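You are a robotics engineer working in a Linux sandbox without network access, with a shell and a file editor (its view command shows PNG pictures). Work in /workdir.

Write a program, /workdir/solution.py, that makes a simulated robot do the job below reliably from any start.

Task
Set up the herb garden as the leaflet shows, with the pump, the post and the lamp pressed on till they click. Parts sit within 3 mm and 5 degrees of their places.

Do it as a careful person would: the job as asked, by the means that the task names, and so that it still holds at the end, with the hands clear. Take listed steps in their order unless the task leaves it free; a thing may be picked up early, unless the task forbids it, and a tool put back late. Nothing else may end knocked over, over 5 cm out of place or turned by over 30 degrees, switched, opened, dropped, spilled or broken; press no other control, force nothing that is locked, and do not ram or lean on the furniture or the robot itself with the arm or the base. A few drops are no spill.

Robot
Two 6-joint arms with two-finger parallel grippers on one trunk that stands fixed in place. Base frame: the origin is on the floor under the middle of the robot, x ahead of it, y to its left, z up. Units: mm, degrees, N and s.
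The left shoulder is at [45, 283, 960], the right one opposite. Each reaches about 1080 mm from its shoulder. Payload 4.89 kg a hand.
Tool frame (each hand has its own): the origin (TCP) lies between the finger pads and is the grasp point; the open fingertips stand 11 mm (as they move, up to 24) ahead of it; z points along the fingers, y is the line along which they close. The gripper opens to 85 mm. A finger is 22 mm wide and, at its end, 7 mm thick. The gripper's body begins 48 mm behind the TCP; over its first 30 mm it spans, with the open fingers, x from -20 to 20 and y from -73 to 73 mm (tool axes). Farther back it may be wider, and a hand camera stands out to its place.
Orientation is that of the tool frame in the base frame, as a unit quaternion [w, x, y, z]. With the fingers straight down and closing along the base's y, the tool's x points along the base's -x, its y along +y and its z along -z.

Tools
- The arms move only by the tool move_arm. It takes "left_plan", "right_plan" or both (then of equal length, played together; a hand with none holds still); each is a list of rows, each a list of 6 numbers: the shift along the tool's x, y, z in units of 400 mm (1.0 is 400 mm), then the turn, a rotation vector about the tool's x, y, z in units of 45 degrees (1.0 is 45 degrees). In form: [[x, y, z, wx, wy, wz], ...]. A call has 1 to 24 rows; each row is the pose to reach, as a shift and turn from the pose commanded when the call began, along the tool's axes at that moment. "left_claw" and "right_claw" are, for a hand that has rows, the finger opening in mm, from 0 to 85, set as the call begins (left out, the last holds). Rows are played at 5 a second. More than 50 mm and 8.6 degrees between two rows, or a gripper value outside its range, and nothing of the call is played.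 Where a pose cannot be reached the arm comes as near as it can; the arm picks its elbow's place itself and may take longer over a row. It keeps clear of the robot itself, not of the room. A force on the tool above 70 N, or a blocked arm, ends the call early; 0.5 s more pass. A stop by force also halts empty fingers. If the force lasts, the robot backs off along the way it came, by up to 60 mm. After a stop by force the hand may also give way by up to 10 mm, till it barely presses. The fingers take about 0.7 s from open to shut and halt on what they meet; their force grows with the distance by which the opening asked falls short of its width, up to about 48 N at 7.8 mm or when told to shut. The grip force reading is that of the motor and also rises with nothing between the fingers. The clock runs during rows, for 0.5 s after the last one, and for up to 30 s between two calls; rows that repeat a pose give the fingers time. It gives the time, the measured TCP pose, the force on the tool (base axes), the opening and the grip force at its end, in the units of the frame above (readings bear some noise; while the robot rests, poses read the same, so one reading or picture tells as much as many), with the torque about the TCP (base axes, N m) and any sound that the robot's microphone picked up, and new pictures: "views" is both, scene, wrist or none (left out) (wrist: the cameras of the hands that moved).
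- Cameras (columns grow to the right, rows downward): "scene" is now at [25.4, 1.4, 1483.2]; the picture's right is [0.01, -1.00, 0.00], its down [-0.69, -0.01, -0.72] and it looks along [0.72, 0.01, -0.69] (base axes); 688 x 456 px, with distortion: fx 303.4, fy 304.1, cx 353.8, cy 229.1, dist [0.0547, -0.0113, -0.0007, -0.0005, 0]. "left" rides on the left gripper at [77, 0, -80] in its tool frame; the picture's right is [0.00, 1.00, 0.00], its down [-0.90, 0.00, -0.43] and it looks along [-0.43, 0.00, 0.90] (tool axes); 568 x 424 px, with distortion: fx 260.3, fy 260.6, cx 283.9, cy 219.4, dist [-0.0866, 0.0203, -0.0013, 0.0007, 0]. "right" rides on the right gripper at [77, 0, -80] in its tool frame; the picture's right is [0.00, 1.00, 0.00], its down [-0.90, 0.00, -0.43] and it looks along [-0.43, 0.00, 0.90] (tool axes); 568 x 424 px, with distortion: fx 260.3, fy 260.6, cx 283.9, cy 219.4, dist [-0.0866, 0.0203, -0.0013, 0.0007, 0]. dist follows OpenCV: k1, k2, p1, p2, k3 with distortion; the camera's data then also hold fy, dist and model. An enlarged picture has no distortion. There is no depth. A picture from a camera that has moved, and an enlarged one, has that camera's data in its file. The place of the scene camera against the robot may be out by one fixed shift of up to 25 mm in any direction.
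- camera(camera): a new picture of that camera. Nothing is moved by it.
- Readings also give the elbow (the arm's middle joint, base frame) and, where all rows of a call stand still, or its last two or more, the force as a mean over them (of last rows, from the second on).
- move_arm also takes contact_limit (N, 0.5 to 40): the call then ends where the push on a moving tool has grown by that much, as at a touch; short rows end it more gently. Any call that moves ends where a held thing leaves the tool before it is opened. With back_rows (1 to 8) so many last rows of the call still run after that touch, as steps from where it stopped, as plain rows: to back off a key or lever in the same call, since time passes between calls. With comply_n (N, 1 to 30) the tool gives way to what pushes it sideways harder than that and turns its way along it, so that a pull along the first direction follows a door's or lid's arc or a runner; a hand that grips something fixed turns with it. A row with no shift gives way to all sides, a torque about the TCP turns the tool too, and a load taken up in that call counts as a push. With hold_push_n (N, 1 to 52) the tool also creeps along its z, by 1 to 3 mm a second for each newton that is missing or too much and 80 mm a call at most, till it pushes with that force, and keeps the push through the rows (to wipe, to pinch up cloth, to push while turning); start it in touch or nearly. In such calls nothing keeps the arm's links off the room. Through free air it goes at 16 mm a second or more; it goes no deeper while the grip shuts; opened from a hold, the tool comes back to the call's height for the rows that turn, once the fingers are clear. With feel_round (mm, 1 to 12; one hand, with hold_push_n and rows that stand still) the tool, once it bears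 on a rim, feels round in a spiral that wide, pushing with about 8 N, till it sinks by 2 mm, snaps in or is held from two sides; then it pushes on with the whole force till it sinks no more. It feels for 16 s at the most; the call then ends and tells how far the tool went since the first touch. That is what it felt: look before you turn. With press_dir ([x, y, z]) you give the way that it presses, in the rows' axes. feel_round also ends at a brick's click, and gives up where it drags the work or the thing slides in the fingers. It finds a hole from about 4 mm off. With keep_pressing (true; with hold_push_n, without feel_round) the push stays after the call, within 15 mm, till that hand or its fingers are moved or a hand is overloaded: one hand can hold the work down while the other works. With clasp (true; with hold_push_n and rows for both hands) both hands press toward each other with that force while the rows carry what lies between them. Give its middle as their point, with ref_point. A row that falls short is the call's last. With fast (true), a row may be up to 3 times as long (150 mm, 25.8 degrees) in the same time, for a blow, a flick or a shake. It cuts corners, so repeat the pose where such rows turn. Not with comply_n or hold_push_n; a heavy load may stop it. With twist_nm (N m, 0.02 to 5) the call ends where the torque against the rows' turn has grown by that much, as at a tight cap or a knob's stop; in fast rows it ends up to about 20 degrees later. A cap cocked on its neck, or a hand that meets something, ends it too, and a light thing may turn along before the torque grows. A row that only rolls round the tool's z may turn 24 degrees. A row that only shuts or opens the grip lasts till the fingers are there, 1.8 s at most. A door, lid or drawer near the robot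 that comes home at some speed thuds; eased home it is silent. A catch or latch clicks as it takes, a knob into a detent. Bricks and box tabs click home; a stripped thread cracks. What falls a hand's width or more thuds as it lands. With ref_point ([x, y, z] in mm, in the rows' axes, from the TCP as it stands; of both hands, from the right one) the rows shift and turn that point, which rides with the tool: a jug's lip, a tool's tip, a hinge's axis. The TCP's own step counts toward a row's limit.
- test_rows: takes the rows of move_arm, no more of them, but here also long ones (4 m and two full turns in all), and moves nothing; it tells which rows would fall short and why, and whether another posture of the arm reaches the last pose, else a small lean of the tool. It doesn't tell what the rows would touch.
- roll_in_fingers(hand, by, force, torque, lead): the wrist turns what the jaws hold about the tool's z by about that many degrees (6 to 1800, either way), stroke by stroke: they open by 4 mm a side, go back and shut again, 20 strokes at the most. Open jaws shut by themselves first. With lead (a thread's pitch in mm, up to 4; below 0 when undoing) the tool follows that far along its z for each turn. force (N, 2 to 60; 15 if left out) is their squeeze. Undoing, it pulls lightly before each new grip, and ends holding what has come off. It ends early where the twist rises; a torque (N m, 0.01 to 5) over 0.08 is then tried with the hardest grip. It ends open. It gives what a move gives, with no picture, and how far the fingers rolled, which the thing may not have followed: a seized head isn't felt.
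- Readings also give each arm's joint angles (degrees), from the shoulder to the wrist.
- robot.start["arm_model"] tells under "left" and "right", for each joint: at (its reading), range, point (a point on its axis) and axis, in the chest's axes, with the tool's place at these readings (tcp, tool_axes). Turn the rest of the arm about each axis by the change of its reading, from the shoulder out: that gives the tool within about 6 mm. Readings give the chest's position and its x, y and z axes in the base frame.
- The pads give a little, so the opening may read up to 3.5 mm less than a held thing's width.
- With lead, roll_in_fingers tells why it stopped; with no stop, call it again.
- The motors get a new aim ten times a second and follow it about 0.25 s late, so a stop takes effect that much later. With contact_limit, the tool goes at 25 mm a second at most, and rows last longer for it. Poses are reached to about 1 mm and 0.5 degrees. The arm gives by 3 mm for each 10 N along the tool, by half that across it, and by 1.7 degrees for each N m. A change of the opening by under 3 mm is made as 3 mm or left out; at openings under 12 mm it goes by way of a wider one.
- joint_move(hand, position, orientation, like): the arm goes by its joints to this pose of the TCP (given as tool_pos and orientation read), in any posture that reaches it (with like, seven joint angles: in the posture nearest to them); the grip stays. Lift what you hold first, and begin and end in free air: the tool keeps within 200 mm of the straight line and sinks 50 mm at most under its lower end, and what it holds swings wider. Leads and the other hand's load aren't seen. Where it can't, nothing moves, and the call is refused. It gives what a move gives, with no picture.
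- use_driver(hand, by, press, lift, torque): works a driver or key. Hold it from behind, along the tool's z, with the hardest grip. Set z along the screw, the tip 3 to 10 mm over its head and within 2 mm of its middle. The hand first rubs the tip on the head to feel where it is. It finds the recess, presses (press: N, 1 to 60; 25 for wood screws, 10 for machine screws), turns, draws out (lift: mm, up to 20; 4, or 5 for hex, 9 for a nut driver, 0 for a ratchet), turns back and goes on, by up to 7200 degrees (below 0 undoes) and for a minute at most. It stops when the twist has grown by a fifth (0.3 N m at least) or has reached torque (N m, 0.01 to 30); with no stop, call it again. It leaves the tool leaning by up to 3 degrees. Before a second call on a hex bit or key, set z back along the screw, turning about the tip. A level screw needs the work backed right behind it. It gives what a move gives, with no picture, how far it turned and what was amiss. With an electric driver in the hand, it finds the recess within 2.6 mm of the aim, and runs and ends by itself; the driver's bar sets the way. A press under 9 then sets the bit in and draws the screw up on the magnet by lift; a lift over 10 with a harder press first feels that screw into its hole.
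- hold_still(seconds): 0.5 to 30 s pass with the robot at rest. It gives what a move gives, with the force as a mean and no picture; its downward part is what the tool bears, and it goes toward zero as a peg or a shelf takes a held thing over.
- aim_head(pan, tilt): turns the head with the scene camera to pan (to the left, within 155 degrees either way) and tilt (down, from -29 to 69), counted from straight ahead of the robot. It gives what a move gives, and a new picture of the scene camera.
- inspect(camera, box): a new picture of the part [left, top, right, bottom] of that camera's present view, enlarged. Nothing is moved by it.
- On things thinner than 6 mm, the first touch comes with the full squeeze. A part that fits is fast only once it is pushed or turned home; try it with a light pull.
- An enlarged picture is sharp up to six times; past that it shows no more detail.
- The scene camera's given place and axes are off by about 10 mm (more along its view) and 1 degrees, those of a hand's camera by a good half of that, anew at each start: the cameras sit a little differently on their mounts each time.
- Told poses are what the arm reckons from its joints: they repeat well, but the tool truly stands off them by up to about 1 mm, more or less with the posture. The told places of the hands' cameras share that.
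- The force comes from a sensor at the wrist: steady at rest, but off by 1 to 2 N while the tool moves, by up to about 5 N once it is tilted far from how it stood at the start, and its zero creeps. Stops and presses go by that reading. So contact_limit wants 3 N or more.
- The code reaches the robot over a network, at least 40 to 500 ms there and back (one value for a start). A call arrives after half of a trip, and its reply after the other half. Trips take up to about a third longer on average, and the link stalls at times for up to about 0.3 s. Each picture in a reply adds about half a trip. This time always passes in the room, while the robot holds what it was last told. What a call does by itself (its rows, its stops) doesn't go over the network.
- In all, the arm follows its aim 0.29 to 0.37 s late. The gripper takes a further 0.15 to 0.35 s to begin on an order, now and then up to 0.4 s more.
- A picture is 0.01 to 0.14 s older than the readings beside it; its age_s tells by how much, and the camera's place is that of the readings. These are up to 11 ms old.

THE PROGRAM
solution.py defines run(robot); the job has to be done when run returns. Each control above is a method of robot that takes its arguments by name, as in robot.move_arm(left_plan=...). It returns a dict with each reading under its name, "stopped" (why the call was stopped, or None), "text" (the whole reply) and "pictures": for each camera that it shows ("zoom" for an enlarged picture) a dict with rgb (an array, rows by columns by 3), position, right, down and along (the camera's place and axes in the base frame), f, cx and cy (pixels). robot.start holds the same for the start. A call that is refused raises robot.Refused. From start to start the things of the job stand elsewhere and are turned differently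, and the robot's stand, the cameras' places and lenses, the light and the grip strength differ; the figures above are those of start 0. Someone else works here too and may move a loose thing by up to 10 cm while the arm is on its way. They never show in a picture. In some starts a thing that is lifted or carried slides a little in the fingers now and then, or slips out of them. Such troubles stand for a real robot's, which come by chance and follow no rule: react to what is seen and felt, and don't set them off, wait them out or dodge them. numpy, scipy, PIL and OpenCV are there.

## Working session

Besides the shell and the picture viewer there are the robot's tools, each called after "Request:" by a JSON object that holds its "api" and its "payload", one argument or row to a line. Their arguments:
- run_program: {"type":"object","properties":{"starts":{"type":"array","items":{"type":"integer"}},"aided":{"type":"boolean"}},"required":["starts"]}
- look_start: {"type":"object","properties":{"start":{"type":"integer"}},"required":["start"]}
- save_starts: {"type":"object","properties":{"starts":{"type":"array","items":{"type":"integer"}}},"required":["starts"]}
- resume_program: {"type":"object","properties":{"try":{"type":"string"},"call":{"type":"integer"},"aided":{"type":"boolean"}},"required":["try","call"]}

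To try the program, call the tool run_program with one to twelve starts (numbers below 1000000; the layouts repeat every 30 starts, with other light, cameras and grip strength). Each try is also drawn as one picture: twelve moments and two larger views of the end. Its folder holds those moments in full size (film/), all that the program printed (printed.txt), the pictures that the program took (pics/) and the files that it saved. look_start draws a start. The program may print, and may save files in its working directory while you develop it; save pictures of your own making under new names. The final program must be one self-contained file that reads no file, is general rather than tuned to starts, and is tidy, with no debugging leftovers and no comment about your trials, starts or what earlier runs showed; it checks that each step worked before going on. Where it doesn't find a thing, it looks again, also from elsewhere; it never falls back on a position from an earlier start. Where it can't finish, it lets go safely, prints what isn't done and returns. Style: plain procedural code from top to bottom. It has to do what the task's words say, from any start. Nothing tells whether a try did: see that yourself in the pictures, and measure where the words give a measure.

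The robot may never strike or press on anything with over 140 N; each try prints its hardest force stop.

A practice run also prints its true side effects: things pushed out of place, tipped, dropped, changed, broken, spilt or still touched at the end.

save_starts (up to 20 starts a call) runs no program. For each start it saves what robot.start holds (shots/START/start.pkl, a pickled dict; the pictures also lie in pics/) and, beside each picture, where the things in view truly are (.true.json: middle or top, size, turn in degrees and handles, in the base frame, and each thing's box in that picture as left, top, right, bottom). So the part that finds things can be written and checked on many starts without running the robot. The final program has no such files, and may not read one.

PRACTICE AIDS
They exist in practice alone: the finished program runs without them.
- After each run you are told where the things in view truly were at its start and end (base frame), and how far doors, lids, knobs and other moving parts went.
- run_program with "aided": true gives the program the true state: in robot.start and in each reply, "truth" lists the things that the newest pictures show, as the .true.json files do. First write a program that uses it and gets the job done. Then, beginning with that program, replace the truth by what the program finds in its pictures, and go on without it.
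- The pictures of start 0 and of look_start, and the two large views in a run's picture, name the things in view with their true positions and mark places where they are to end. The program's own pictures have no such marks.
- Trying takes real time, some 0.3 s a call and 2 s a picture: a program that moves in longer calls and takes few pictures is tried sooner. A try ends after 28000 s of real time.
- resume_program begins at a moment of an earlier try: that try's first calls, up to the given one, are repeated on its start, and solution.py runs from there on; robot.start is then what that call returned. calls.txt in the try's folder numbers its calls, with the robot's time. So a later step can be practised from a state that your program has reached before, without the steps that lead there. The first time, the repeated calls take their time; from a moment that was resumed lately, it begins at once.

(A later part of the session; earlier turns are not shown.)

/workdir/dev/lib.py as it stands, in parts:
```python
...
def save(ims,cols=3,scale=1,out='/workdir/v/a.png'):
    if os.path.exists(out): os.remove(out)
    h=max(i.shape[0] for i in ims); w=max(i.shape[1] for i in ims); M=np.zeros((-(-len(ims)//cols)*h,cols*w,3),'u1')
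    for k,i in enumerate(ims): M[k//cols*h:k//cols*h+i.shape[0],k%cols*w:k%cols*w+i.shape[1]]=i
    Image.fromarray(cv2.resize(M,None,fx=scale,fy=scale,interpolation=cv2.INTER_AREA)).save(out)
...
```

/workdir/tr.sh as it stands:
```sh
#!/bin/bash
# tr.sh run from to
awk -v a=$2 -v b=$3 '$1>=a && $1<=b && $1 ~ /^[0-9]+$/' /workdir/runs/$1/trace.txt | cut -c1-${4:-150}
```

```bash
cd /workdir; ./tr.sh 032_start1 36 160 200; echo; ./tr.sh 032_start12 30 78 200; echo; ./tr.sh 032_start16 36 200 200
```

```text
 37   90   =fit_loose True pump<915.4 -340.5 747.3 y163.6 t90.5> s0.50 b0.52
 39   96   =clasp False <932.2 -347.7 761.7 y165.8 t165.1> F[ 0.9 -0.2  1.3] w0.0 g37
 41  100  =pick False 
 41  100  search right pump [ 948.4 -349.2  747. ]
 47  111   =list_parts None [pump<968.4 -343.1 746.3 y-8.2 t89.7>]
 47  111  =choose [right pump<968.4 -343.1 746.3 y-8.2 t89.7>] 
 47  111  pick right pump<968.4 -343.1 746.3 y-8.2 t89.7> <721.3 -30.4 743.7 y13.7 t0.0>
 52  123   =fit_loose True pump<968.1 -343.4 746.7 y-7.0 t89.4> s0.67 b0.74
 54  129   =fit_loose True pump<968.1 -343.3 746.8 y-6.8 t89.3> s0.65 b0.71
 56  135   =clasp True <981.6 -344.9 760.4 y174.4 t167.5> F[ 0.8 -0.4  1.2] w33.2 g52
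 57  137  =pick True 
 57  137  hand_over right <721.3 -30.4 743.7 y13.7 t0.0>
 58  137   =fit_load 0.84 pump<16.3 -0.0 10.4 y-1.3 t78.1>
 58  137   =meeting [<780.0 -200.8 910.7 y89.6 t46.9> <0.0 0.0 72.9 y45.0 t180.0> 28.00] 
 59  148     ! move_arm stopped= [array([ 860.5, -308.6, 1006.8])] heard=thud
 60  149   FORCED DROP pump <849.5 -313.1 991.7 y94.4 t80.7>
 61  151  PRINT Trying again, as the pump has slipped out of the right hand
 62  154  =release <849.7 -312.8 992.2 y95.0 t80.8> <868.9 -317.9 1060.8 y-144.9 t154.7> F[1.2 0.3 0.4] w44.4 g0
 62  154  search right pump [ 849.7 -312.8  992.2]
 69  172   =list_parts None []
 75  186   =list_parts None []
 85  206   =list_parts None []
 95  228   =list_parts None []
103  249   =list_parts None []
110  266   =list_parts None []
118  285   =list_parts None []
124  297   =list_parts None []
133  322   =list_parts None []
139  336   =list_parts None []
146  353   =list_parts None []
153  369   =list_parts None []
153  369 PRINT GAVE UP pump
153  369 fit deck None
153  369  =choose [left deck<701.0 361.8 754.5 y106.7 t0.1>] 
153  369  measure_garden left
157  379   =fit_garden True <812.3 20.0 824.6 y13.8 t0.1> s0.84
157  379  pick left deck<701.0 361.8 754.5 y106.7 t0.1> <812.4 20.0 829.1 y13.8 t0.1>

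 33   80   =fit_loose True pump<1020.7 -248.1 746.0 y69.0 t91.6> s0.62 b0.70
 36   90   =fit_loose True pump<1020.8 -248.3 745.9 y70.8 t90.7> s0.58 b0.66
 38   97   =clasp True <994.9 -301.8 759.3 y-109.3 t160.4> F[-0.5  0.4 -1. ] w26.8 g57
 40  100   FORCED DROP pump <1021.0 -248.3 771.2 y77.0 t90.6>
 41  102  PRINT Trying again, as the pump has slipped out of the right hand
 42  106  =release <1021.0 -248.3 771.1 y77.0 t90.6> <980.8 -296.1 837.6 y-109.3 t160.5> F[-0.2  0.2 -0.5] w38.0 g0
 42  106  search right pump [1021.  -248.3  771.1]
 49  125   =list_parts None [pump<1088.9 -283.0 745.5 y-119.2 t89.3>]
 49  125  =choose [right pump<1088.9 -283.0 745.5 y-119.2 t89.3>] 
 49  125  pick right pump<1088.9 -283.0 745.5 y-119.2 t89.3> <720.7 18.6 742.4 y7.5 t0.1>
 54  138   =fit_loose True pump<1088.6 -282.8 745.2 y-137.3 t89.8> s0.66 b0.76
 54  138  PRINT Trying again, as there is no room to take the pump
 54  138  search right pump [1004.1 -334.6  878.6]
 60  151   =list_parts None [pump<1088.9 -283.3 745.9 y-117.8 t87.8>]
 60  151  =choose [right pump<1088.9 -283.3 745.9 y-117.8 t87.8>] 
 60  151  pick right pump<1088.9 -283.3 745.9 y-117.8 t87.8> <720.7 18.6 742.4 y7.5 t0.1>
 65  164   =fit_loose True pump<1088.4 -282.8 745.6 y-126.3 t89.4> s0.67 b0.77
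 65  164  PRINT Trying again, as there is no room to take the pump
 65  164  search right pump [1002.9 -335.2  879.7]
 71  176   =list_parts None [pump<1088.8 -283.1 745.6 y-117.5 t87.3>]
 71  176  =choose [right pump<1088.8 -283.1 745.6 y-117.5 t87.3>] 
 71  176  pick right pump<1088.8 -283.1 745.6 y-117.5 t87.3> <720.7 18.6 742.4 y7.5 t0.1>
 76  189   =fit_loose True pump<1088.6 -283.2 746.2 y-127.5 t89.5> s0.64 b0.75
 76  189  PRINT Trying again, as there is no room to take the pump
 76  189  search right pump [1003.6 -335.5  879.9]
 76  189 PRINT GAVE UP pump
 76  189 fit deck None
 76  189  =choose [left deck<739.0 431.9 753.8 y-83.5 t0.3>] 
 76  189  measure_garden left

 37   80   =fit_garden False <890.9 72.2 824.6 y-22.5 t0.0> s0.22
 41   85   =fit_garden True <853.3 134.5 824.9 y-22.3 t0.0> s0.91
 41   85 fit pump None
 41   85  =choose [right pump<980.3 -380.8 746.3 y59.1 t88.7>] 
 41   85  pick right pump<980.3 -380.8 746.3 y59.1 t88.7> <750.0 147.2 743.1 y-22.3 t0.0>
 47  103   =fit_loose True pump<979.8 -380.6 745.4 y59.6 t88.9> s0.68 b0.79
 50  110   =fit_loose True pump<979.7 -380.4 745.8 y60.8 t89.2> s0.68 b0.76
 52  116   =clasp True <985.7 -363.9 760.2 y-123.4 t165.3> F[ 0.6  0.4 -0.1] w32.8 g46
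 53  118  =pick True 
 53  118  hand_over right <750.0 147.2 743.1 y-22.3 t0.0>
 54  118   =fit_load 0.79 pump<16.9 -0.1 14.5 y89.3 t89.8>
 54  118   =meeting [<780.1 -143.6 908.0 y112.3 t50.2> <0.0 0.0 72.9 y45.0 t180.0> 28.00] 
 54  118     ! move_arm stopped=row 4 (right hand): the held thing left the tool; [array([ 980. , -364.1,  916.5])] heard=None
 55  124  PRINT Trying again, as the pump has slipped out of the right hand
 56  128  =release <973.9 -380.1 902.2 y56.9 t89.1> <968.5 -356.1 970.0 y-123.4 t165.3> F[ 0.7 -0.5 -1.1] w44.0 g0
 56  128  search right pump [ 973.9 -380.1  902.2]
 63  143   =list_parts None []
 70  158   =list_parts None []
 80  177   =list_parts None []
 89  196   =list_parts None []
 97  215   =list_parts None []
104  226   =list_parts None []
113  243   =list_parts None []
119  252   =list_parts None []
127  274   =list_parts None []
134  291   =list_parts None []
142  316   =list_parts None []
149  331   =list_parts None []
149  331 PRINT GAVE UP pump
149  331 fit deck None
149  331  =choose [left deck<759.6 418.6 755.1 y-81.4 t0.2>] 
149  331  measure_garden left
153  339   =fit_garden True <853.5 134.6 824.8 y-22.4 t0.0> s0.85
153  339  pick left deck<759.6 418.6 755.1 y-81.4 t0.2> <853.5 134.6 829.3 y-22.4 t0.0>
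158  346   =fit_loose True deck<759.8 418.9 755.0 y-81.5 t0.2> s0.89 b0.09
160  351   =fit_loose True deck<759.8 418.7 755.2 y-81.5 t0.4> s0.87 b0.09
162  357   =clasp True <733.4 415.3 783.9 y-171.9 t179.8> F[0.4 0.1 0.1] w12.0 g46
163  359  =pick True 
163  359  insert left deck None
166  363    =fit_load 0.91 deck<-26.0 -0.3 28.6 y-90.1 t179.8>
166  363    =fit_seat True [<853.4 134.3 824.8 y-22.4 t0.0> 0.93]
167  365   =line_up <843.1 110.6 857.8 y-112.5 t179.8> 
168  367   =lower 7.19 <843.1 110.6 865.0 y-112.6 t179.8> F[ 0.3 -0.4 -1. ] w12.0 g46
169  384   =press None <845.6 111.4 857.8 y-112.7 t179.9> F[-3.6  4.1  7.1] w12.0 g46
170  386   =press None <845.9 111.0 857.8 y-112.7 t179.8> F[-2.6  3.1  5.1] w12.0 g46
171  390  =release <856.3 134.8 829.1 y-22.6 t0.2> <846.2 110.0 910.1 y-112.7 t179.8> F[ 0.5 -0.3 -0.4] w22.0 g0
175  395  =deck_sits <856.1 135.3 829.6 y-22.6 t0.0> [<856.1 135.3 829.6 y-22.6 t0.2> 0.84]
175  395 =fit True 
175  395 fit post None
175  395  =choose [left post<910.0 -229.8 735.4 y-89.9 t0.0>] 
175  395  pick left post<910.0 -229.8 735.4 y-89.9 t0.0> <886.9 209.1 790.0 y-22.6 t0.0>
175  395  PRINT Trying again, as there is no room to take the post
175  395  search left post [854.  263.  946.6]
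181  405   =find_large None post [<910.9 -228.0 732.2 y-87.9 t0.2> 0.65]
181  405  =choose [left post<910.9 -228.0 732.2 y-87.9 t0.2>] 
181  405  pick left post<910.9 -228.0 732.2 y-87.9 t0.2> <886.9 209.1 790.0 y-22.6 t0.0>
181  405  PRINT Trying again, as there is no room to take the post
181  405  search left post [740.8 148.4 949.6]
188  422   =find_large None post [<910.9 -233.3 741.3 y-90.3 t0.2> 0.65]
188  422  =choose [left post<910.9 -233.3 741.3 y-90.3 t0.2>] 
188  422  pick left post<910.9 -233.3 741.3 y-90.3 t0.2> <886.9 209.1 790.0 y-22.6 t0.0>
188  422  PRINT Trying again, as there is no room to take the post
188  422  search left post [ 740.1   89.5 1003.8]
195  437   =find_large None post [<910.5 -230.8 734.8 y-88.8 t0.3> 0.77]
195  437  =choose [left post<910.5 -230.8 734.8 y-88.8 t0.3>] 
195  437  pick left post<910.5 -230.8 734.8 y-88.8 t0.3> <886.9 209.1 790.0 y-22.6 t0.0>
195  437  PRINT Trying again, as there is no room to take the post
195  437  search left post [578.7  89.9 948.4]
195  437 PRINT GAVE UP post
195  437 PRINT dev stop
195  437 PRINT cpu 78
```

```bash
cd /workdir; cat src/g_see.py
```

```text
# ---------------------------------------------------------------- keeping track of the things

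COUNT = {'pump': 1, 'cap': 1, 'green': 3, 'yellow': 2, 'plug': 5, 'dome': 5}
AREA = {'right': ((570, -620), (1100, 60)), 'left': ((570, -60), (1100, 620)), 'middle': ((620, -200), (1050, 280))}


def calibrate(hand):
    """Find the camera's place on the hand against the bright table, and return that picture."""
    for x, y, lean in ((660, 130, -14), (720, 250, -14), (760, 330, -5)):
        travel(hand, shift(x, y * SIDE[hand], 1040) @ pointing_down(0, lean), 85)
        picture = snap(hand, apply(tool(hand), (0, 0, -5)), 150, fingers=True)
        if match_fingers(picture) > .8:
            return blanked(picture, finger_bodies(tool(hand), 85))
    raise RuntimeError('the %s camera does not show its fingers clearly' % hand)


def overview(hand):
    """Pictures of a hand's half of the table; the last one looks toward the leaflet."""
    if hand == 'right':
        middle, views = (810, -255, 750), [(0, 12, 470), (65, 5, 460), (0, -6, 430), (-65, 5, 460)]
    else:
        middle, views = (800, 370, 750), [(0, 12, 450), (60, 5, 430), (-60, 5, 430)]
    pictures = []
    for target, yaw, lean, distance in [(middle, *view) for view in views] + [((980, 40, 830), -20 * SIDE[hand], 35, 520)]:
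        travel(hand, aimed(target, distance, pointing_down(yaw, lean)), 85)
        pictures.append(snap(hand, target, 1.45 * distance))
    return pictures


def adjust_camera(pictures, things):
    """Refine a camera's place on its hand, together with some flat things, till all pictures agree on them."""
    hand, slack = pictures[0]['hand'], np.r_[[.4] * 3 + [1.] * 3, np.tile(LEVELLED, len(things))]
    total = 0 * slack
    for reach in (6, 5, 4, 3, 2, 1.5):
        parts = []
        for p in pictures:
            for k, thing in enumerate(things):
                T, outline = thing['pose'], outline_of(thing['kind'])
                own, offsets, weights = edge_equations(p, T, outline(apply(inv(T), camera(p)[:3, 3])), reach)
                shared = edge_equations(p, p['tool'], moved(outline, inv(p['tool']) @ T)(MOUNT[hand][:3, 3]), reach)[0]
                parts.append((np.c_[shared, np.kron(np.eye(len(things))[k], own)], offsets, .3 * weights))
        step = robust_step(*(np.concatenate(column) for column in zip(*parts)), slack, total, reach)
        total += step
        MOUNT[hand] = inv(motion(step[:6])) @ MOUNT[hand]
        for thing, own in zip(things, step[6:].reshape(-1, 6)):
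            thing['pose'] = thing['pose'] @ motion(own)


def within(point, low, high):
    return (point[:2] > low).all() and (point[:2] < high).all()


def list_parts(pictures, kind, low, high):
    """Renew the list of loose round parts of a kind in an area."""
    forget([thing for thing in known(kind, fitted=False) if within(middle_of(kind, thing['pose']), low, high)])
    missing = COUNT[kind] - len(known(kind))
    found = find_round(pictures, kind, low, high, max(missing, 1))
    plain = [{'kind': kind, 'pose': T} for T, score in found if score > .6]
    if len(plain) < missing:
        T, score = find_perched([without(p, plain + known(kind)) for p in pictures], kind, low, high)
        found.append((T, score - .08))
    for T, score in sorted(found, key=lambda fit: -fit[1]):
        others = [box for thing in known(*PROFILE) for box in solids_of(thing['kind'], thing['pose'])]
        if score > .5 and len(known(kind)) < COUNT[kind] and gaps(middle_of(kind, T)[None], others)[0] > 2:
            note(kind, T)


def find_large(pictures, kind, low, high, least=0):
    """Renew the pose of a thing that is not round; it counts as lost unless more than a least share of its edges shows."""
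    if kind in BLOCKS:
        T, score = (find_lamp if kind == 'lamp' else find_post)(pictures, low, high)
    else:
        levels = [LEVEL[kind]] + [LEVEL['tank'] + 8] * (kind == 'deck' and least > 0)
        T, score = max((find_flat(pictures, kind, low, high, level) for level in levels), key=lambda fit: fit[1])
    forget(known(kind))
    if score > least:
        note(kind, T, kind == 'tank')


def survey():
    note('corner', shift(600, -550, TABLE))
    near, views = {}, {}
    for hand in ('right', 'left'):
        park(OTHER[hand])
        near[hand], views[hand] = calibrate(hand), overview(hand)
        learn_colours(views[hand])
    right, left = views['right'], views['left']
    where('corner')[:] = find_corner(right + [near['right']])
    find_large(right + left, 'tank', *AREA['middle'])
    find_large(right, 'rack', (650, -430), (950, -130))
    find_large(left, 'card', (650, 200), (950, 560))
    find_large(left, 'deck', (600, 150), (950, 560))
    adjust_camera([near['left']] + left, known('deck', 'card', 'tank'))
    adjust_camera([near['right']] + right, known('rack', 'tank'))
    where('tank')[:] = best_fit(right + left, 'tank', [where('tank')], LEVELLED, CLOSE[2:])[0]
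    find_large(left, 'lamp', (720, 150), (1080, 580))
    note('leaflet', find_leaflet([right[-1], left[-1]], (900, -250), (1300, 350))[0])
    note('post', where('rack') @ HOLDER)
    right = [without(p, known('tank', 'leaflet', 'post')) for p in right]
    for kind in COUNT:
        list_parts(right, kind, *AREA['right'])


def make_way(hand):
    """Park the other hand, so that this one has the table to itself."""
    if norm(tool(OTHER[hand])[:3, 3] - rest_of(OTHER[hand])[:3, 3]) > 20:
        park(OTHER[hand])


def look_around(hand, spot):
    """Pictures of what lies around a spot, and the area that they cover."""
    make_way(hand)
    pictures = look(hand, np.r_[spot[:2], 770], 330, 520, 3)
    return [without(p, known('leaflet') + known('post', *PROFILE, fitted=True)) for p in pictures], spot[:2] - 160, spot[:2] + 160


def lookouts(hand, spot):
    """Pictures and their areas: around a spot, around the garden, then of the whole table from afar and from near."""
    yield look_around(hand, spot)
    yield look_around(hand, where('tank')[:3, 3])
    for side in (hand, OTHER[hand]):
        make_way(side)
        yield [without(p, known('tank', 'leaflet')) for p in overview(side)], *AREA[side]
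    for spot in grid((700, 940), (-420, -140, 140, 420)):
        yield look_around('left' if spot[1] > 0 else 'right', spot)


def search(hand, kind, spot):
    """Look for the loose things of a kind, till all of them are accounted for."""
    for pictures, low, high in lookouts(hand, spot):
        follow_rack(pictures, low, high)
        if kind in PROFILE:
            list_parts([without(p, known('post')) for p in pictures], kind, low, high)
        else:
            find_large(pictures, kind, low, high, .5)
        if len(known(kind)) == COUNT.get(kind, 1):
            return


def follow_rack(pictures, low, high):
    """If the rack has been moved within an area, take that over for it and for all that stood on it."""
    rack = where('rack')
    if not within(rack[:, 3], low, high):
        return
    T, score = find_flat(pictures, 'rack', rack[:2, 3] - 110, rack[:2, 3] + 110)
    if score > .4 and sum(difference(T, rack)) > 4 and best_fit(pictures, 'rack', [rack], (1, 1, 1, .1, .1, .3))[1] < score - .15:
        change = T @ inv(rack)
        for thing in known('rack', 'post', *PROFILE, fitted=False):
            if (np.abs(apply(inv(rack), thing['pose'][:3, 3])[:2]) < TOPS['rack'][:2]).all():
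                thing['pose'] = change @ thing['pose']


def fit_loose(pictures, thing):
    """Fit the pose of a loose thing to close pictures, also end for end; tells whether it is clearly there."""
    kind, T = thing['kind'], thing['pose']
    if kind in PROFILE:
        pictures = [unhidden(p, thing) for p in pictures]
        middle = pose(middle_of(kind, T))
        starts = [T, T @ shift(0, 0, size_of(kind)[1]) @ turn('x', 180)]
        if way_up(T) == 'side':
            starts.append(middle @ turn('z', 180) @ inv(middle) @ T)
        fits = [settle(pictures, kind, start, CLOSE) for start in starts]
        T = max(fits, key=lambda U: belief(pictures, kind, U) + .03 * (U is fits[0]))
        clear = belief(pictures, kind, T) > .41 or support(pictures, T, outline_of(kind)) > .62
        clear = clear and norm(middle_of(kind, T) - middle[:3, 3]) < 8
    else:
        slack = {'deck': LYING, 'lamp': TUMBLED, 'post': (4, 4, 1, .5, .5, 4) if T[2, 2] > .99 else (6, 6, 4, 2, 2, 6)}[kind]
        T, score = best_fit(pictures, kind, [T], slack, CLOSE)
        clear = score > .45
    if clear:
        thing['pose'] = T
    return clear


def move_garden(name, T):
    change = T @ inv(where(name))
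    for thing in known(fitted=True):
        thing['pose'] = change @ thing['pose']


def garden_outline(name):
    """The edges of the tank or the deck, with those of the baskets, plugs and cap that sit in it."""
    parts = [(t['kind'], inv(where(name)) @ t['pose']) for t in known('green', 'yellow', 'plug', 'cap', fitted=True)]
    solids = [box for part in parts for box in solids_of(*part)]

    def rows_from(eye):
        tops = [moved(outline_of(kind), T)(eye) for kind, T in parts]
        rows = np.vstack([flat_outline(name, eye)] + [top[top[:, 2] > 1] for top in tops])
        return rows[gaps(sight_lines(rows, eye)[:, :16], solids).min(1) > -.3]
    return rows_from


def fit_garden(pictures):
    """Fit the garden's pose to pictures of it; tells whether it is clearly there."""
    name = 'deck' if known('deck', fitted=True) else 'tank'
    outline, old = garden_outline(name), where(name)
    clear = [without(p, known('post')) for p in pictures]
    fits = [refine(clear, old, outline, (slack, slack, 1, .1, .1, slack), CLOSE[k:]) for slack, k in ((1, 2), (FREE, 0))]
    score, T = max(((support(clear, T, outline) - .01 * sum(difference(T, old)), T) for T in fits), key=lambda fit: fit[0])
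    if score > .45:
        move_garden(name, T)
        if known('post', fitted=True):
            where('post')[:] = refine(pictures, where('post'), outline_of('post'), (.5, .5, .5, .3, .3, .2), CLOSE[2:])
    return score > .45


def fit_seat(picture, kind):
    """Correct the tank's place by the part of it that is to take a held thing; tells whether that is there."""
    feature = {'pump': 'seat', 'deck': 'tank', 'post': 'socket'}[kind]
    T, score = best_fit([picture], feature, [where('tank')], (.7, .7, .03, .01, .01, .01), CLOSE[1:])
    if score > .4 and kind != 'deck':
        where('tank')[:] = T
    return score > .25


def measure_garden(hand):
    """Take a good look at the garden with the hand that is to work on it, and find it anew if it has been moved."""
    make_way(hand)
    name = 'deck' if known('deck', fitted=True) else 'tank'
    posts = len(known('post', fitted=True))
    for distance in (300, 380, 450):
        centre = where(name)[:3, 3]
        pictures = look(hand, apply(where(name), posts * np.array([0, 50, 80])), distance, 1.4 * distance, 2 + posts)
        if fit_garden(pictures):
            return
        T, score = find_flat(pictures, name, centre[:2] - 160, centre[:2] + 160, centre[2])
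        if score > .45:
            move_garden(name, T)
    print('The tank is not to be seen clearly; going by where it last stood.')


def fit_load(picture, trust=.1):
    """Check the pose of a held thing in the fingers, and change it where another fits better by more than trust."""
    load = HELD[picture['hand']]
    kind = load['kind']
    pads = picture['tool'] @ shift(0, 0, fingertip(load['width']) - 7)
    held = inv(pads) @ picture['tool'] @ load['pose']
    outline = moved(outline_of(kind), held)
    picture = coarser(picture, (pads @ held)[:3, 3], 1.5 if kind in PROFILE else 2.5)

    def fitted(start, slack, reaches):
        T = refine([picture], pads @ start, outline, slack, reaches)
        score = support([picture], T, outline)
        if kind in PROFILE:
            score = (2 * score + contrast([picture], kind, T @ held)) / 3
        return score - .007 * sum(difference(pads, T)), T

    score, T = fitted(np.eye(4), (.5, .3, .3, .2, .4, .2) if kind in PROFILE else (1, .5, .4, .5, 1, 1), (4, 3, 2, 1.5))
    slides, slack = grid((-3, 0, 3), (0, 5), range(-10, 11, 5)), (2, .2, 2, .2, 3, .2)
    if kind == 'dome':      # its tilt does not show
        slides, slack = slides[slides[:, 2] == 0], (2, .2, 2, .2, .3, .2)
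    if kind == 'post':
        slides, slack = grid([0], range(-9, 10, 3), range(-16, 17, 2)), (1.5, .3, 1.5, .4, 2, .5)
    slid = [fitted(shift(x, 0, z) @ turn('y', pitch), slack, CLOSE[2:]) for x, z, pitch in slides]
    score, T = max([(score + trust, T)] + slid, key=lambda fit: fit[0])
    if score > .35:
        load['pose'] = inv(picture['tool']) @ T @ held
    return score
```

```bash
cd /workdir; ls runs/032_start1/film; grep -h -E "slipped|FORCED" runs/02[3-9]*/trace.txt runs/03[0-2]*/trace.txt | grep -c slipped; for r in runs/02[3-9]* runs/03[0-2]*; do [ -f $r/trace.txt ] && awk -v r=$r '/FORCED/{f=$1} /left the tool|slipped/{ if ($1-f>2 || f=="") print r, $0}' $r/trace.txt | cut -c1-170; done
```

```text
00_0s.png
01_29s.png
02_73s.png
03_101s.png
04_129s.png
05_168s.png
06_213s.png
07_274s.png
08_346s.png
09_449s.png
10_572s.png
11_687s.png
121
runs/026_start36  38   88     ! move_arm stopped=row 24 (right hand): the held thing left the tool [array([ 772.9,  158.4, 1037.8])] heard=thud
runs/027_start63 316  787      ! move_arm stopped=row 3 (right hand): the held thing left the tool; [array([676.8, 112.4, 878.9])] heard=None
runs/027_start63 317  788  PRINT Trying again, as the dome has slipped out of the right hand
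runs/027_start66  52  126      ! move_arm stopped=row 4 (left hand): the held thing left the tool;  [array([713.2, 120. , 842.3])] heard=None
runs/027_start66  53  129  PRINT Trying again, as the pump has slipped out of the left hand
runs/027_start76  55  127     ! move_arm stopped=row 6 (right hand): the held thing left the tool; [array([ 961.7, -366.8,  957.1])] heard=None
runs/027_start76  56  134  PRINT Trying again, as the pump has slipped out of the right hand
runs/027_start76  76  187     ! move_arm stopped=row 5 (right hand): the held thing left the tool; [array([865.1,  23.3, 995.3])] heard=thud
runs/027_start76  77  189  PRINT Trying again, as the pump has slipped out of the right hand
runs/028_start36 193  512      ! move_arm stopped=row 13 (right hand): the held thing left the tool [array([ 720.9, -101.5,  939.7])] heard=thud
runs/028_start36 194  516  PRINT Trying again, as the plug has slipped out of the right hand
runs/028_start36 296  781      ! move_arm stopped=row 3 (right hand): the held thing left the tool; [array([ 828.7, -155.4,  778.6])] heard=None
runs/028_start42 263  766      ! move_arm stopped=row 3 (right hand): the held thing left the tool; [array([ 841.3, -176.3,  779.1])] heard=None
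runs/028_start42 310  886      ! move_arm stopped=row 3 (right hand): the held thing left the tool; [array([ 866.4, -469.3,  761.3])] heard=None
runs/028_start66  51  125      ! move_arm stopped=row 23 (left hand): the held thing left the tool; [array([715.9, 109.4, 963.2])] heard=thud
runs/028_start66  52  130  PRINT Trying again, as the pump has slipped out of the left hand
runs/028_start66 304  771      ! move_arm stopped=row 3 (right hand): the held thing left the tool; [array([ 829.5, -155.2,  780.8])] heard=None
runs/028_start76 277  679      ! move_arm stopped=row 3 (right hand): the held thing left the tool; [array([ 835.2, -277.9,  779.1])] heard=None
runs/028_start76 302  734  PRINT Trying again, as the dome has slipped out of the right hand
runs/028_start83 236  570      ! move_arm stopped=row 3 (right hand): the held thing left the tool; [array([ 663.9, -251.9,  761.9])] heard=None
runs/028_start88 303  840      ! move_arm stopped=row 3 (right hand): the held thing left the tool; [array([ 841. , -328.6,  778.5])] heard=None
runs/028_start88 320  886      ! move_arm stopped=row 3 (right hand): the held thing left the tool; [array([1003.2, -541.9,  759.5])] heard=None
runs/029_start101 106  252      ! move_arm stopped=row 8 (right hand): the held thing left the tool; [array([ 731.3, -181.6,  932.3])] heard=thud
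runs/029_start101 107  254  PRINT Trying again, as the green has slipped out of the right hand
runs/029_start101 254  616      ! move_arm stopped=row 3 (right hand): the held thing left the tool; [array([ 794.9, -222.7,  780. ])] heard=None
runs/029_start101 265  642      ! move_arm stopped=row 3 (right hand): the held thing left the tool; [array([ 792.3, -172.3,  779.5])] heard=None
runs/029_start101 288  693      ! move_arm stopped=row 3 (right hand): the held thing left the tool; [array([ 788.6, -276.5,  779.7])] heard=None
runs/029_start103 238  586      ! move_arm stopped=row 3 (right hand): the held thing left the tool; [array([ 815.8, -410.7,  778. ])] heard=None
runs/029_start103 250  616      ! move_arm stopped=row 3 (right hand): the held thing left the tool; [array([ 791.9, -329.6,  778.4])] heard=None
runs/029_start103 281  680     ! move_arm stopped=row 4 (right hand): the held thing left the tool; [array([756.1, -66.5, 874.9])] heard=None
runs/029_start103 282  682  PRINT Trying again, as the dome has slipped out of the right hand
runs/029_start104 152  418      ! move_arm stopped=row 13 (right hand): the held thing left the tool [array([724. ,  21.6, 876.1])] heard=None
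runs/029_start104 153  421  PRINT Trying again, as the green has slipped out of the right hand
runs/029_start105 271  614      ! move_arm stopped=row 3 (right hand): the held thing left the tool; [array([ 841.3, -230.8,  778.5])] heard=None
runs/029_start107 277  639      ! move_arm stopped=row 3 (right hand): the held thing left the tool; [array([ 791.4, -172.2,  779.7])] heard=None
runs/029_start107 279  643  PRINT Trying again, as the dome has slipped out of the right hand
runs/029_start110 265  658      ! move_arm stopped=row 3 (right hand): the held thing left the tool; [array([ 795.4, -169.7,  780.2])] heard=None
runs/029_start97 295  694      ! move_arm stopped=row 3 (left hand): the held thing left the tool;  [array([ 733.7,  -50.6, 1009.5])] heard=None
runs/029_start97 304  715  PRINT Trying again, as the dome has slipped out of the left hand
runs/029_start98 260  601      ! move_arm stopped=row 5 (right hand): the held thing left the tool; [array([908.2,   4.3, 873.2])] heard=None
runs/029_start98 261  603  PRINT Trying again, as the dome has slipped out of the right hand
runs/029_start98 305  693      ! move_arm stopped=row 3 (right hand): the held thing left the tool; [array([ 981.1, -288.8,  760.4])] heard=None
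runs/030_start12 379  951     ! move_arm stopped=row 7 (left hand): the held thing left the tool;  [array([827. , 325. , 810.2])] heard=None
runs/030_start12 380  953  PRINT Trying again, as the lamp has slipped out of the left hand
runs/031_start11 270  678      ! move_arm stopped=row 3 (right hand): the held thing left the tool; [array([ 797.4, -172.2,  780.3])] heard=None
runs/031_start11 282  709      ! move_arm stopped=row 3 (right hand): the held thing left the tool; [array([ 789.2, -223.6,  780.5])] heard=None
runs/031_start17 232  477      ! move_arm stopped=row 3 (right hand): the held thing left the tool; [array([ 795. , -170.1,  779.5])] heard=None
runs/031_start17 263  537      ! move_arm stopped=row 3 (right hand): the held thing left the tool; [array([ 795.2, -388.1,  779.7])] heard=None
runs/031_start22 224  535      ! move_arm stopped=row 3 (right hand): the held thing left the tool; [array([ 795.2, -219.3,  779.3])] heard=None
runs/031_start28 259  683      ! move_arm stopped=row 3 (right hand): the held thing left the tool; [array([ 841.6, -330.8,  778.9])] heard=None
runs/031_start7 249  567      ! move_arm stopped=row 3 (right hand): the held thing left the tool; [array([ 791.2, -176.5,  779.1])] heard=None
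runs/032_start16  54  118     ! move_arm stopped=row 4 (right hand): the held thing left the tool; [array([ 980. , -364.1,  916.5])] heard=None
runs/032_start16  55  124  PRINT Trying again, as the pump has slipped out of the right hand
```

View /workdir/runs/032_start16/film.png

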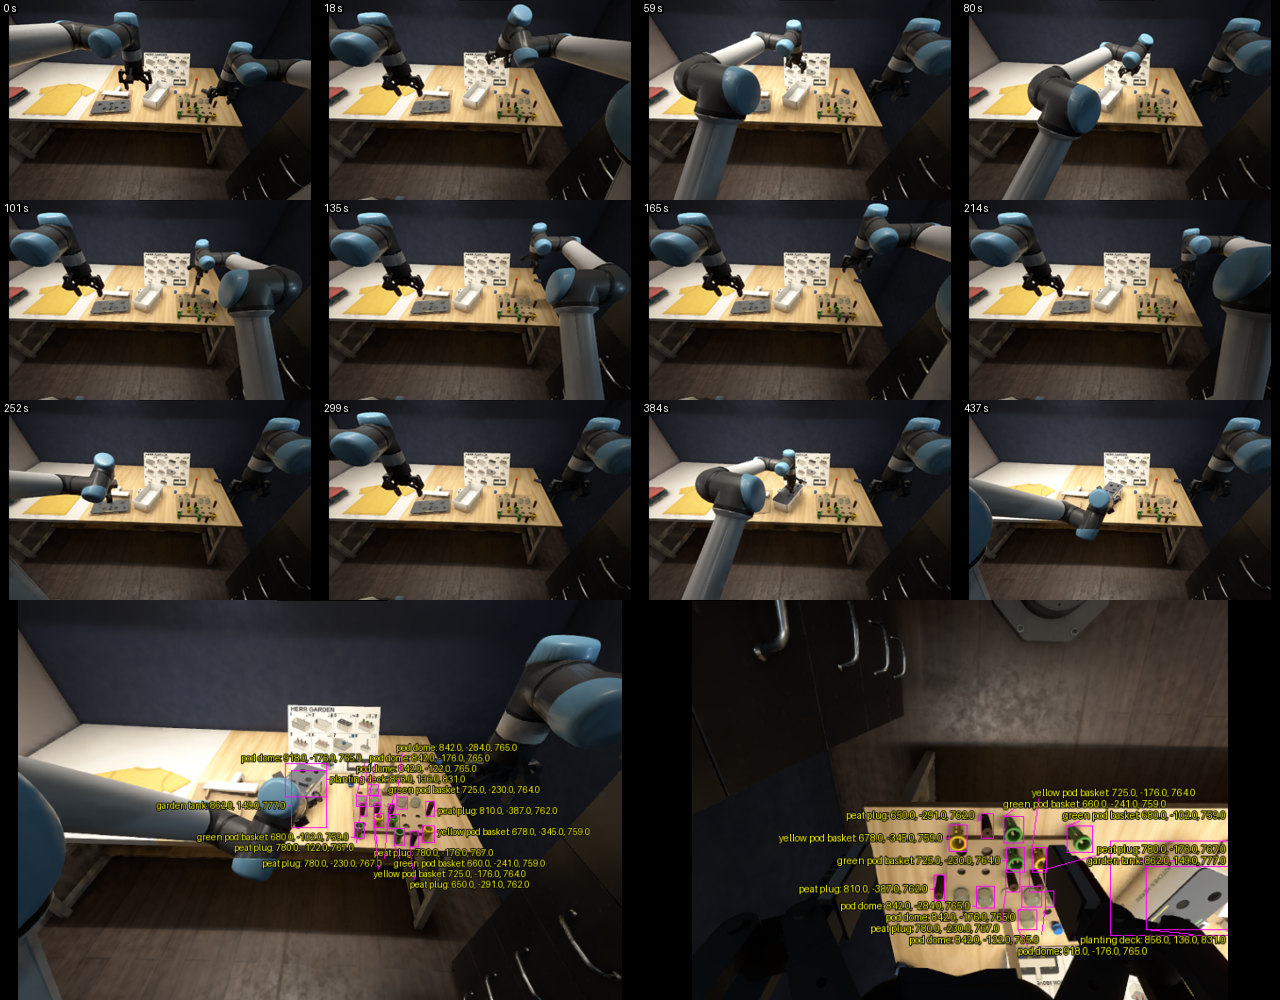

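```bash
cd /workdir; python3 -c "
from PIL import Image
import glob
ims=[]
for r,ks in (('032_start16',(4,5,8)),('032_start1',(4,5,7))):
    fs=sorted(glob.glob('runs/'+r+'/film/*.png'))
    for k in ks:
        im=Image.open(fs[k]); ims.append(im.crop((340,100,580,300)).resize((480,400),Image.LANCZOS))
o=Image.new('RGB',(1440,800))
for i,im in enumerate(ims): o.paste(im,(480*(i%3),400*(i//3)))
o.save('v/a.png')"; grep -c "" runs/032_start1/calls.txt; ./tr.sh 032_start1 20 40 200
```

```text
274
 28   46 =find_large None tank [<811.9 19.4 824.3 y13.5 t0.0> 0.72]
 28   46 =find_large None rack [<769.3 -280.7 747.9 y-90.1 t0.0> 0.68]
 28   46 =find_large None card [<775.9 390.3 736.5 y-76.7 t0.0> 0.43]
 28   46 =find_large None deck [<700.9 362.1 754.6 y106.5 t0.1> 0.97]
 28   46 =find_large None lamp [<846.7 427.8 772.3 y-93.1 t1.4> 0.76]
 28   46 =list_parts None [pump<915.4 -341.3 747.3 y164.0 t90.5>]
 28   46 =list_parts None [cap<860.6 -172.0 734.7 y-0.0 t0.1>]
 28   46 =list_parts None [green<674.8 -334.2 735.2 y-0.0 t0.1> green<674.8 -280.1 735.2 y0.0 t0.2> green<675.1 -171.9 735.2 y-0.0 t0.2>]
 28   46 =list_parts None [yellow<644.1 -434.0 730.2 y0.0 t0.1> yellow<675.1 -226.2 735.0 y0.0 t0.1>]
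 28   46 =list_parts None [plug<612.9 -352.8 729.5 y-0.0 t0.2> plug<730.0 -334.5 734.3 y-0.0 t0.1> plug<730.1 -280.2 734.4 y0.0 t0.1> plug<730.0 -388.4 734.1 y-0.0 t0.0>]
 28   46 =list_parts None [dome<603.3 -188.9 730.1 y0.0 t0.1> dome<792.5 -172.3 748.0 y0.0 t0.1> dome<773.5 -495.4 765.3 y-180.0 t179.9> dome<791.8 -334.2 747.8 y0.0 t0.1>]
 28   46 shift_tank
 28   46 fit pump None
 28   46  =choose [right pump<915.4 -341.3 747.3 y164.0 t90.5>] 
 28   46  pick right pump<915.4 -341.3 747.3 y164.0 t90.5> <721.3 -30.4 743.7 y13.7 t0.0>
 34   80   =fit_loose True pump<915.3 -340.7 747.3 y163.6 t90.5> s0.68 b0.74
 37   90   =fit_loose True pump<915.4 -340.5 747.3 y163.6 t90.5> s0.50 b0.52
 39   96   =clasp False <932.2 -347.7 761.7 y165.8 t165.1> F[ 0.9 -0.2  1.3] w0.0 g37
```

View /workdir/v/a.png

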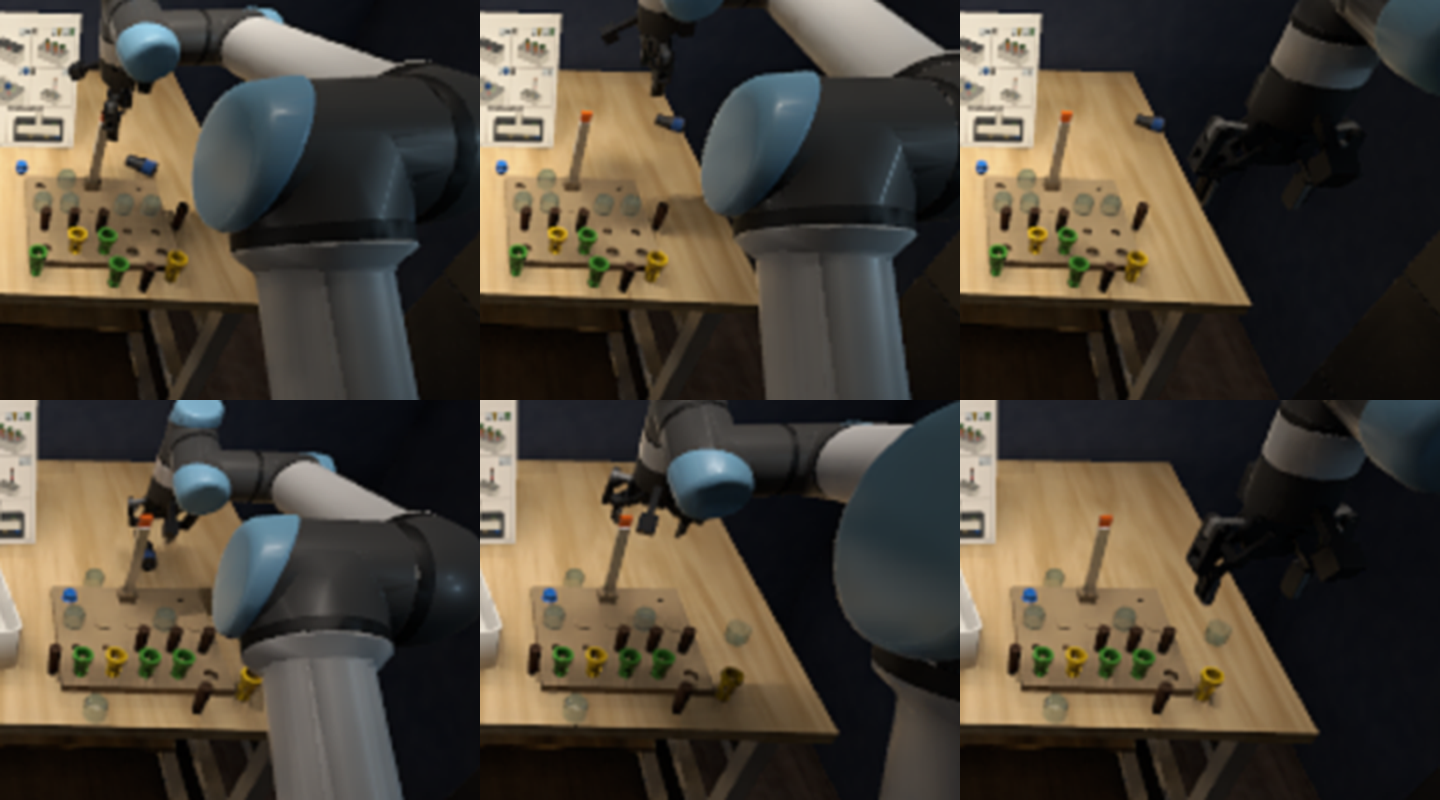

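```bash
cd /workdir; cat src/a_base.py
```

```text
"""Set up the herb garden in the leaflet's order: pump, deck, baskets, plugs, domes, cap, post, lamp.

Lengths are in mm and angles in degrees. A pose is a 4 x 4 matrix in the base frame.
"""
from functools import lru_cache

import cv2
import numpy as np
from numpy.linalg import inv, norm
from scipy import ndimage
from scipy.spatial.transform import Rotation

SIDE = {'left': 1, 'right': -1}
OTHER = {'left': 'right', 'right': 'left'}
UP = np.array([0., 0., 1.])
TABLE = 730.

NOW = {}        # the robot and its latest readings
MOUNT = {}      # hand -> pose of its camera in its tool frame
WOOD = {}       # hand -> the table's colour in its camera
THINGS = []     # what stands on the table: kind, pose, and whether it is fitted to the garden
HELD = {}       # hand -> what it holds: kind, pose in the tool frame, width, and where it came from


# ---------------------------------------------------------------- geometry

def pose(point, axes=np.eye(3)):
    T = np.eye(4)
    T[:3, :3], T[:3, 3] = axes, point
    return T


def shift(x, y, z):
    return pose((x, y, z))


def turn(axis, angle):
    return pose(0, Rotation.from_euler(axis, angle, degrees=True).as_matrix())


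def flat(point, yaw):
    return pose(point) @ turn('z', yaw)


def apply(T, points):
    return np.asarray(points, float) @ T[:3, :3].T + T[:3, 3]


def unit(v):
    return v / (norm(v, axis=-1, keepdims=True) + 1e-12)


def angle_between(a, b):
    return np.degrees(np.arccos(np.clip((unit(a) * unit(b)).sum(-1), -1, 1)))


def yaw_of(T):
    return np.degrees(np.arctan2(T[1, 0], T[0, 0]))


def difference(A, B):
    """Distance and angle between two poses."""
    return norm(A[:3, 3] - B[:3, 3]), np.degrees(Rotation.from_matrix(A[:3, :3].T @ B[:3, :3]).magnitude())


def grid(*axes):
    return np.stack(np.meshgrid(*axes, indexing='ij'), -1).reshape(-1, len(axes)).astype(float)


def pointing_down(yaw, lean=0):
    """Tool orientation with the fingers down; with yaw 0 a positive lean points them ahead."""
    return turn('z', yaw) @ turn('y', 180 - lean)


def solid(T, centre, half, radius=0):
    """An obstacle: a box in the frame T, grown by radius in x and y."""
    return inv(T @ pose(centre)), np.array(half, float), radius


def gaps(points, solids):
    """Distance from each point to the nearest solid."""
    best = np.full(points.shape[:-1], 500.)
    for T, half, radius in solids:
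        x, y, z = np.moveaxis(np.abs(apply(T, points)) - half, -1, 0)
        side = np.hypot(np.maximum(x, 0), np.maximum(y, 0)) + np.minimum(np.maximum(x, y), 0) - radius
        best = np.minimum(best, np.hypot(np.maximum(side, 0), np.maximum(z, 0)) + np.minimum(np.maximum(side, z), 0))
    return best


CLUTTER = solid(np.eye(4), (0, 0, TABLE), (3000, 3000, 85))     # the layer in which loose parts may stand


# ---------------------------------------------------------------- arm and gripper model

def fingertip(opening):
    """How far the fingertips stand ahead of the TCP."""
    return np.sqrt(57.5 ** 2 - (opening / 2 - 5.5) ** 2) - 33


def gripper_balls(opening):
    tip, y = fingertip(opening), opening / 2
    finger = [(x, y + dy, tip - 2, 2) for x in (-8.5, -3, 3, 8.5) for dy in (2, 5)]
    finger += [(x, y + 3.5, tip - dz, 3.5) for x in (-7.5, 7.5) for dz in (9, 17, 27)]
    finger += [(x, y + 9.5, tip - dz, 4) for x in (-4, 4) for dz in (16, 25, 34)]
    finger += [(x, y + 14, tip - 50, 13) for x in (-5, 5)] + [(0, y / 2 + 38, tip - 70, 19), (0, 40, -72, 25)]
    balls = np.array(finger)
    body = [(0, 0, -72, 28), (0, 0, -105, 44), (0, 0, -145, 46), (80, 0, -92, 34), (55, 0, -115, 25), (-48, 0, -92, 28)]
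    return np.vstack([balls, balls * [1, -1, 1, 1], body])


def arm_model(hand, points, fingers):
    """For TCP points and finger directions: wrist axis, how far the arm could stretch yet, and link centres."""
    side = SIDE[hand]
    base = np.array([60., 420. * side, 960.])
    wrist = points - 242 * fingers
    d = wrist - base
    swing = np.arctan2(d[:, 1], d[:, 0]) + side * np.arcsin(np.minimum(134 / norm(d[:, :2], axis=1), 1))
    ahead = np.c_[np.cos(swing), np.sin(swing), 0 * swing]
    across = np.cross(UP, ahead)
    axis = unit(np.cross(fingers, across))
    cuff = wrist - 100 * axis + side * 134 * across
    length = norm(cuff - base, axis=1)
    rise = np.arctan2(cuff[:, 2] - base[2], ((cuff - base) * ahead).sum(1))
    rise += np.arccos(np.clip((425 ** 2 + length ** 2 - 392 ** 2) / (850 * length), -1, 1))
    elbow = base + 425 * (np.cos(rise)[:, None] * ahead + np.sin(rise)[:, None] * UP)
    links = [wrist + 50 * fingers, wrist, wrist - 50 * axis, wrist - 100 * axis, cuff - side * 67 * across]
    links += [cuff + k * (elbow - cuff) for k in (0, .15, .3, .5, .75, 1)]
    spare = np.minimum(805 - length, length - 250)
    spare = np.minimum(spare, 500 * (.88 - np.abs((fingers * across).sum(1))))
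    return axis, spare, np.stack(links, 1)


def wrist_spin(hand, poses):
    axis = arm_model(hand, poses[:, :3, 3], poses[:, :3, 2])[0]
    return np.degrees(np.arctan2(-(axis * poses[:, :3, 1]).sum(1), -(axis * poses[:, :3, 0]).sum(1)))


def spun(hand, points, fingers, spins):
    """Tool poses from TCP points, finger directions and angles of the last joint."""
    back = -arm_model(hand, points, fingers)[0]
    angle = np.radians(spins)[:, None]
    x = np.cos(angle) * back - np.sin(angle) * np.cross(fingers, back)
    poses = np.tile(np.eye(4), (len(points), 1, 1))
    poses[:, :3] = np.stack([x, np.cross(fingers, x), fingers, points], 2)
    return poses


def reachable(hand, poses, reserve=0, spin_limit=168):
    spare = arm_model(hand, poses[:, :3, 3], poses[:, :3, 2])[1]
    return (spare >= reserve) & (np.abs(wrist_spin(hand, poses)) <= spin_limit)


def clearance(hand, poses, balls, solids):
    """Least distance of the balls (tool frame) and of the arm from the solids, for each tool pose."""
    points = np.einsum('nij,kj->nki', poses[:, :3, :3], balls[:, :3]) + poses[:, None, :3, 3]
    links = arm_model(hand, poses[:, :3, 3], poses[:, :3, 2])[2]
    radii = np.r_[balls[:, 3], np.full(links.shape[1], 60)]
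    return (gaps(np.concatenate([points, links], 1), solids) - radii).min(1)


# ---------------------------------------------------------------- motion

def act(control, **arguments):
    reply = getattr(NOW['robot'], control)(**arguments)
    NOW.update(reply)
    if reply.get('heard'):
        NOW['sounds'].append(str(reply['heard']))
    return reply


def tool(hand):
    w, x, y, z = NOW[hand + '_orientation']
    return pose(NOW[hand + '_tool_pos'], Rotation.from_quat([x, y, z, w]).as_matrix())


def opening(hand):
    return float(np.clip(NOW[hand + '_opening'], 0, 85))


def gripping(hand, width):
    """Whether the fingers press on something of about a width."""
    return abs(opening(hand) - width) < 6.5 and NOW[hand + '_gripper_force'] > .9


def check_grip(hand):
    if hand in HELD and not gripping(hand, HELD[hand]['width']):
        raise RuntimeError('the %s has slipped out of the %s hand' % (HELD[hand]['kind'], hand))


def rows_of(steps):
    return np.c_[steps[:, :3, 3] / 400, Rotation.from_matrix(steps[:, :3, :3]).as_rotvec(degrees=True) / 45].tolist()


def play(hand, poses, grip=None, **options):
    """Move through closely spaced poses. Returns why it stopped early, or None."""
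    if grip is not None:
        options[hand + '_claw'] = float(np.clip(grip, 0, 85))
    for k in range(0, len(poses), 24):
        rows = rows_of(inv(tool(hand)) @ np.array(poses[k:k + 24]))
        stopped = act('move_arm', **{hand + '_plan': rows}, **options)['stopped']
        check_grip(hand)
        if stopped:
            return stopped
    return None


def slide(hand, goal, step=25, **options):
    """Move in a straight line."""
    start = tool(hand)
    distance, angle = difference(start, goal)
    count = int(max(distance / step, angle / 6)) + 1
    spin = Rotation.from_matrix(start[:3, :3].T @ goal[:3, :3]).as_rotvec()
    poses = [pose(start[:3, 3] + k * (goal - start)[:3, 3], start[:3, :3] @ Rotation.from_rotvec(k * spin).as_matrix())
             for k in np.arange(1, count + 1) / count]
    return play(hand, poses + [goal], **options)


def set_grip(hand, width):
    if act('move_arm', **{hand + '_plan': [[0] * 6] * 3, hand + '_claw': float(np.clip(width, 0, 85))})['stopped']:
        act('hold_still', seconds=.8)


def path_through(hand, stops):
    """Rows between stops (point, finger direction, wrist spin), so that the wrist never passes its end."""
    poses = []
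    for first, second in zip(stops, stops[1:]):
        if np.abs(first - second).max() < 1e-6:
            continue
        fine = first + np.linspace(0, 1, 41)[:, None] * (second - first)
        T = spun(hand, fine[:, :3], unit(fine[:, 3:6]), fine[:, 6])
        turns = np.degrees(Rotation.from_matrix(np.swapaxes(T[:-1, :3, :3], 1, 2) @ T[1:, :3, :3]).magnitude())
        effort = np.r_[0, np.cumsum(np.maximum(norm(np.diff(fine[:, :3], axis=0), axis=1) / 38, turns / 7.5))]
        share = np.interp(np.linspace(0, effort[-1], int(effort[-1]) + 2)[1:], effort, np.linspace(0, 1, 41))
        rows = first + np.r_[share, 1][:, None] * (second - first)
        poses.extend(spun(hand, rows[:, :3], unit(rows[:, 3:6]), rows[:, 6]))
    return np.array(poses)


def withdrawn(hand, stop, height, pull):
    """A stop raised to height and drawn toward the shoulder, by pull or as far as reach demands."""
    inward = unit(np.array([60, 420 * SIDE[hand], stop[2]]) - stop[:3])
    points = stop[:3] + max(height - stop[2], 0) * UP + np.arange(pull, 500, 10)[:, None] * inward
    spare = arm_model(hand, points, np.tile(stop[3:6], (len(points), 1)))[1]
    return np.r_[points[np.argmax(spare >= 0)], stop[3:]]


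def detours(hand, first, last):
    """Lists of stops between two stops, the low and short ones first."""
    yield [first, last]
    level = max(first[2], last[2])
    sideways = np.r_[unit(np.cross(UP, last[:3] - first[:3])), 0, 0, 0, 0]
    ways = [(0, 0), (0, 90), (0, -90), (120, 0), (250, 0)]
    for rise, pull, swerve in sorted([(rise, *way) for rise in (0, 30, 60, 90, 130, 180, 240, 320) for way in ways],
                                     key=lambda way: way[0] + .8 * way[1] + .6 * abs(way[2])):
        up, down = (withdrawn(hand, stop, level + rise, pull) for stop in (first, last))
        yield [first, up] + [up + k * (down - up) + swerve * sideways for k in (.25, .75) if swerve] + [down, last]
    for steps in np.random.default_rng(0).uniform((-120, -120, 20), (120, 120, 220), (150, 2, 3)):
        yield [first] + [stop + np.r_[step, 0, 0, 0, 0] for stop, step in zip((first, last), steps)] + [last]


def route(hand, goal, width):
    """A clear path to goal; with a load it keeps over the table."""
    ends = np.array([tool(hand), goal])
    first, last = np.c_[ends[:, :3, 3], ends[:, :3, 2], wrist_spin(hand, ends)]
    balls = np.vstack([gripper_balls(width), gripper_balls(opening(hand)), load_balls(hand)])
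    hazards = [(solids, clearance(hand, ends, balls, solids)) for solids in (surroundings(hand), [CLUTTER])]
    best, best_path = -np.inf, None
    for stops in detours(hand, first, last):
        path = path_through(hand, stops)
        away = path[:, None, :3, 3] - ends[:, :3, 3]
        growth = .2 * np.abs(away[..., 2]) + .4 * norm(away[..., :2], axis=2)
        margin = min((clearance(hand, path, balls, solids) - (room + growth).min(1).clip(max=25)).min() for solids, room in hazards)
        margin -= 100 * (~reachable(hand, path, -6, 175)).any()
        margin -= 4 * (hand in HELD and path[:, 0, 3].min() < min(*ends[:, 0, 3], where('corner')[0, 3] + 110) - 5)
        if margin > best:
            best, best_path = margin, path
        if best > -2:
            break
    if best < -23:
        raise RuntimeError('the %s hand finds no clear way' % hand)
    return best_path


def travel(hand, goal, grip=None):
    """Go to a pose through free air."""
    for _ in range(4):
        distance, angle = difference(tool(hand), goal)
        if distance < 12 and angle < 3:
            if distance > 1.5 or angle > .6 or grip is not None:
                slide(hand, goal, grip=grip)
            return
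        stopped = play(hand, route(hand, goal, opening(hand) if grip is None else grip), grip)
        if stopped and 'left the tool' not in stopped:
            raise RuntimeError('the %s hand was stopped on its way' % hand)
        grip = None
    raise RuntimeError('the %s hand does not get to where it should be' % hand)


def rest_of(hand):
    return shift(490, 340 * SIDE[hand], 1090) @ pointing_down(0)


def park(hand):
    travel(hand, rest_of(hand))
```

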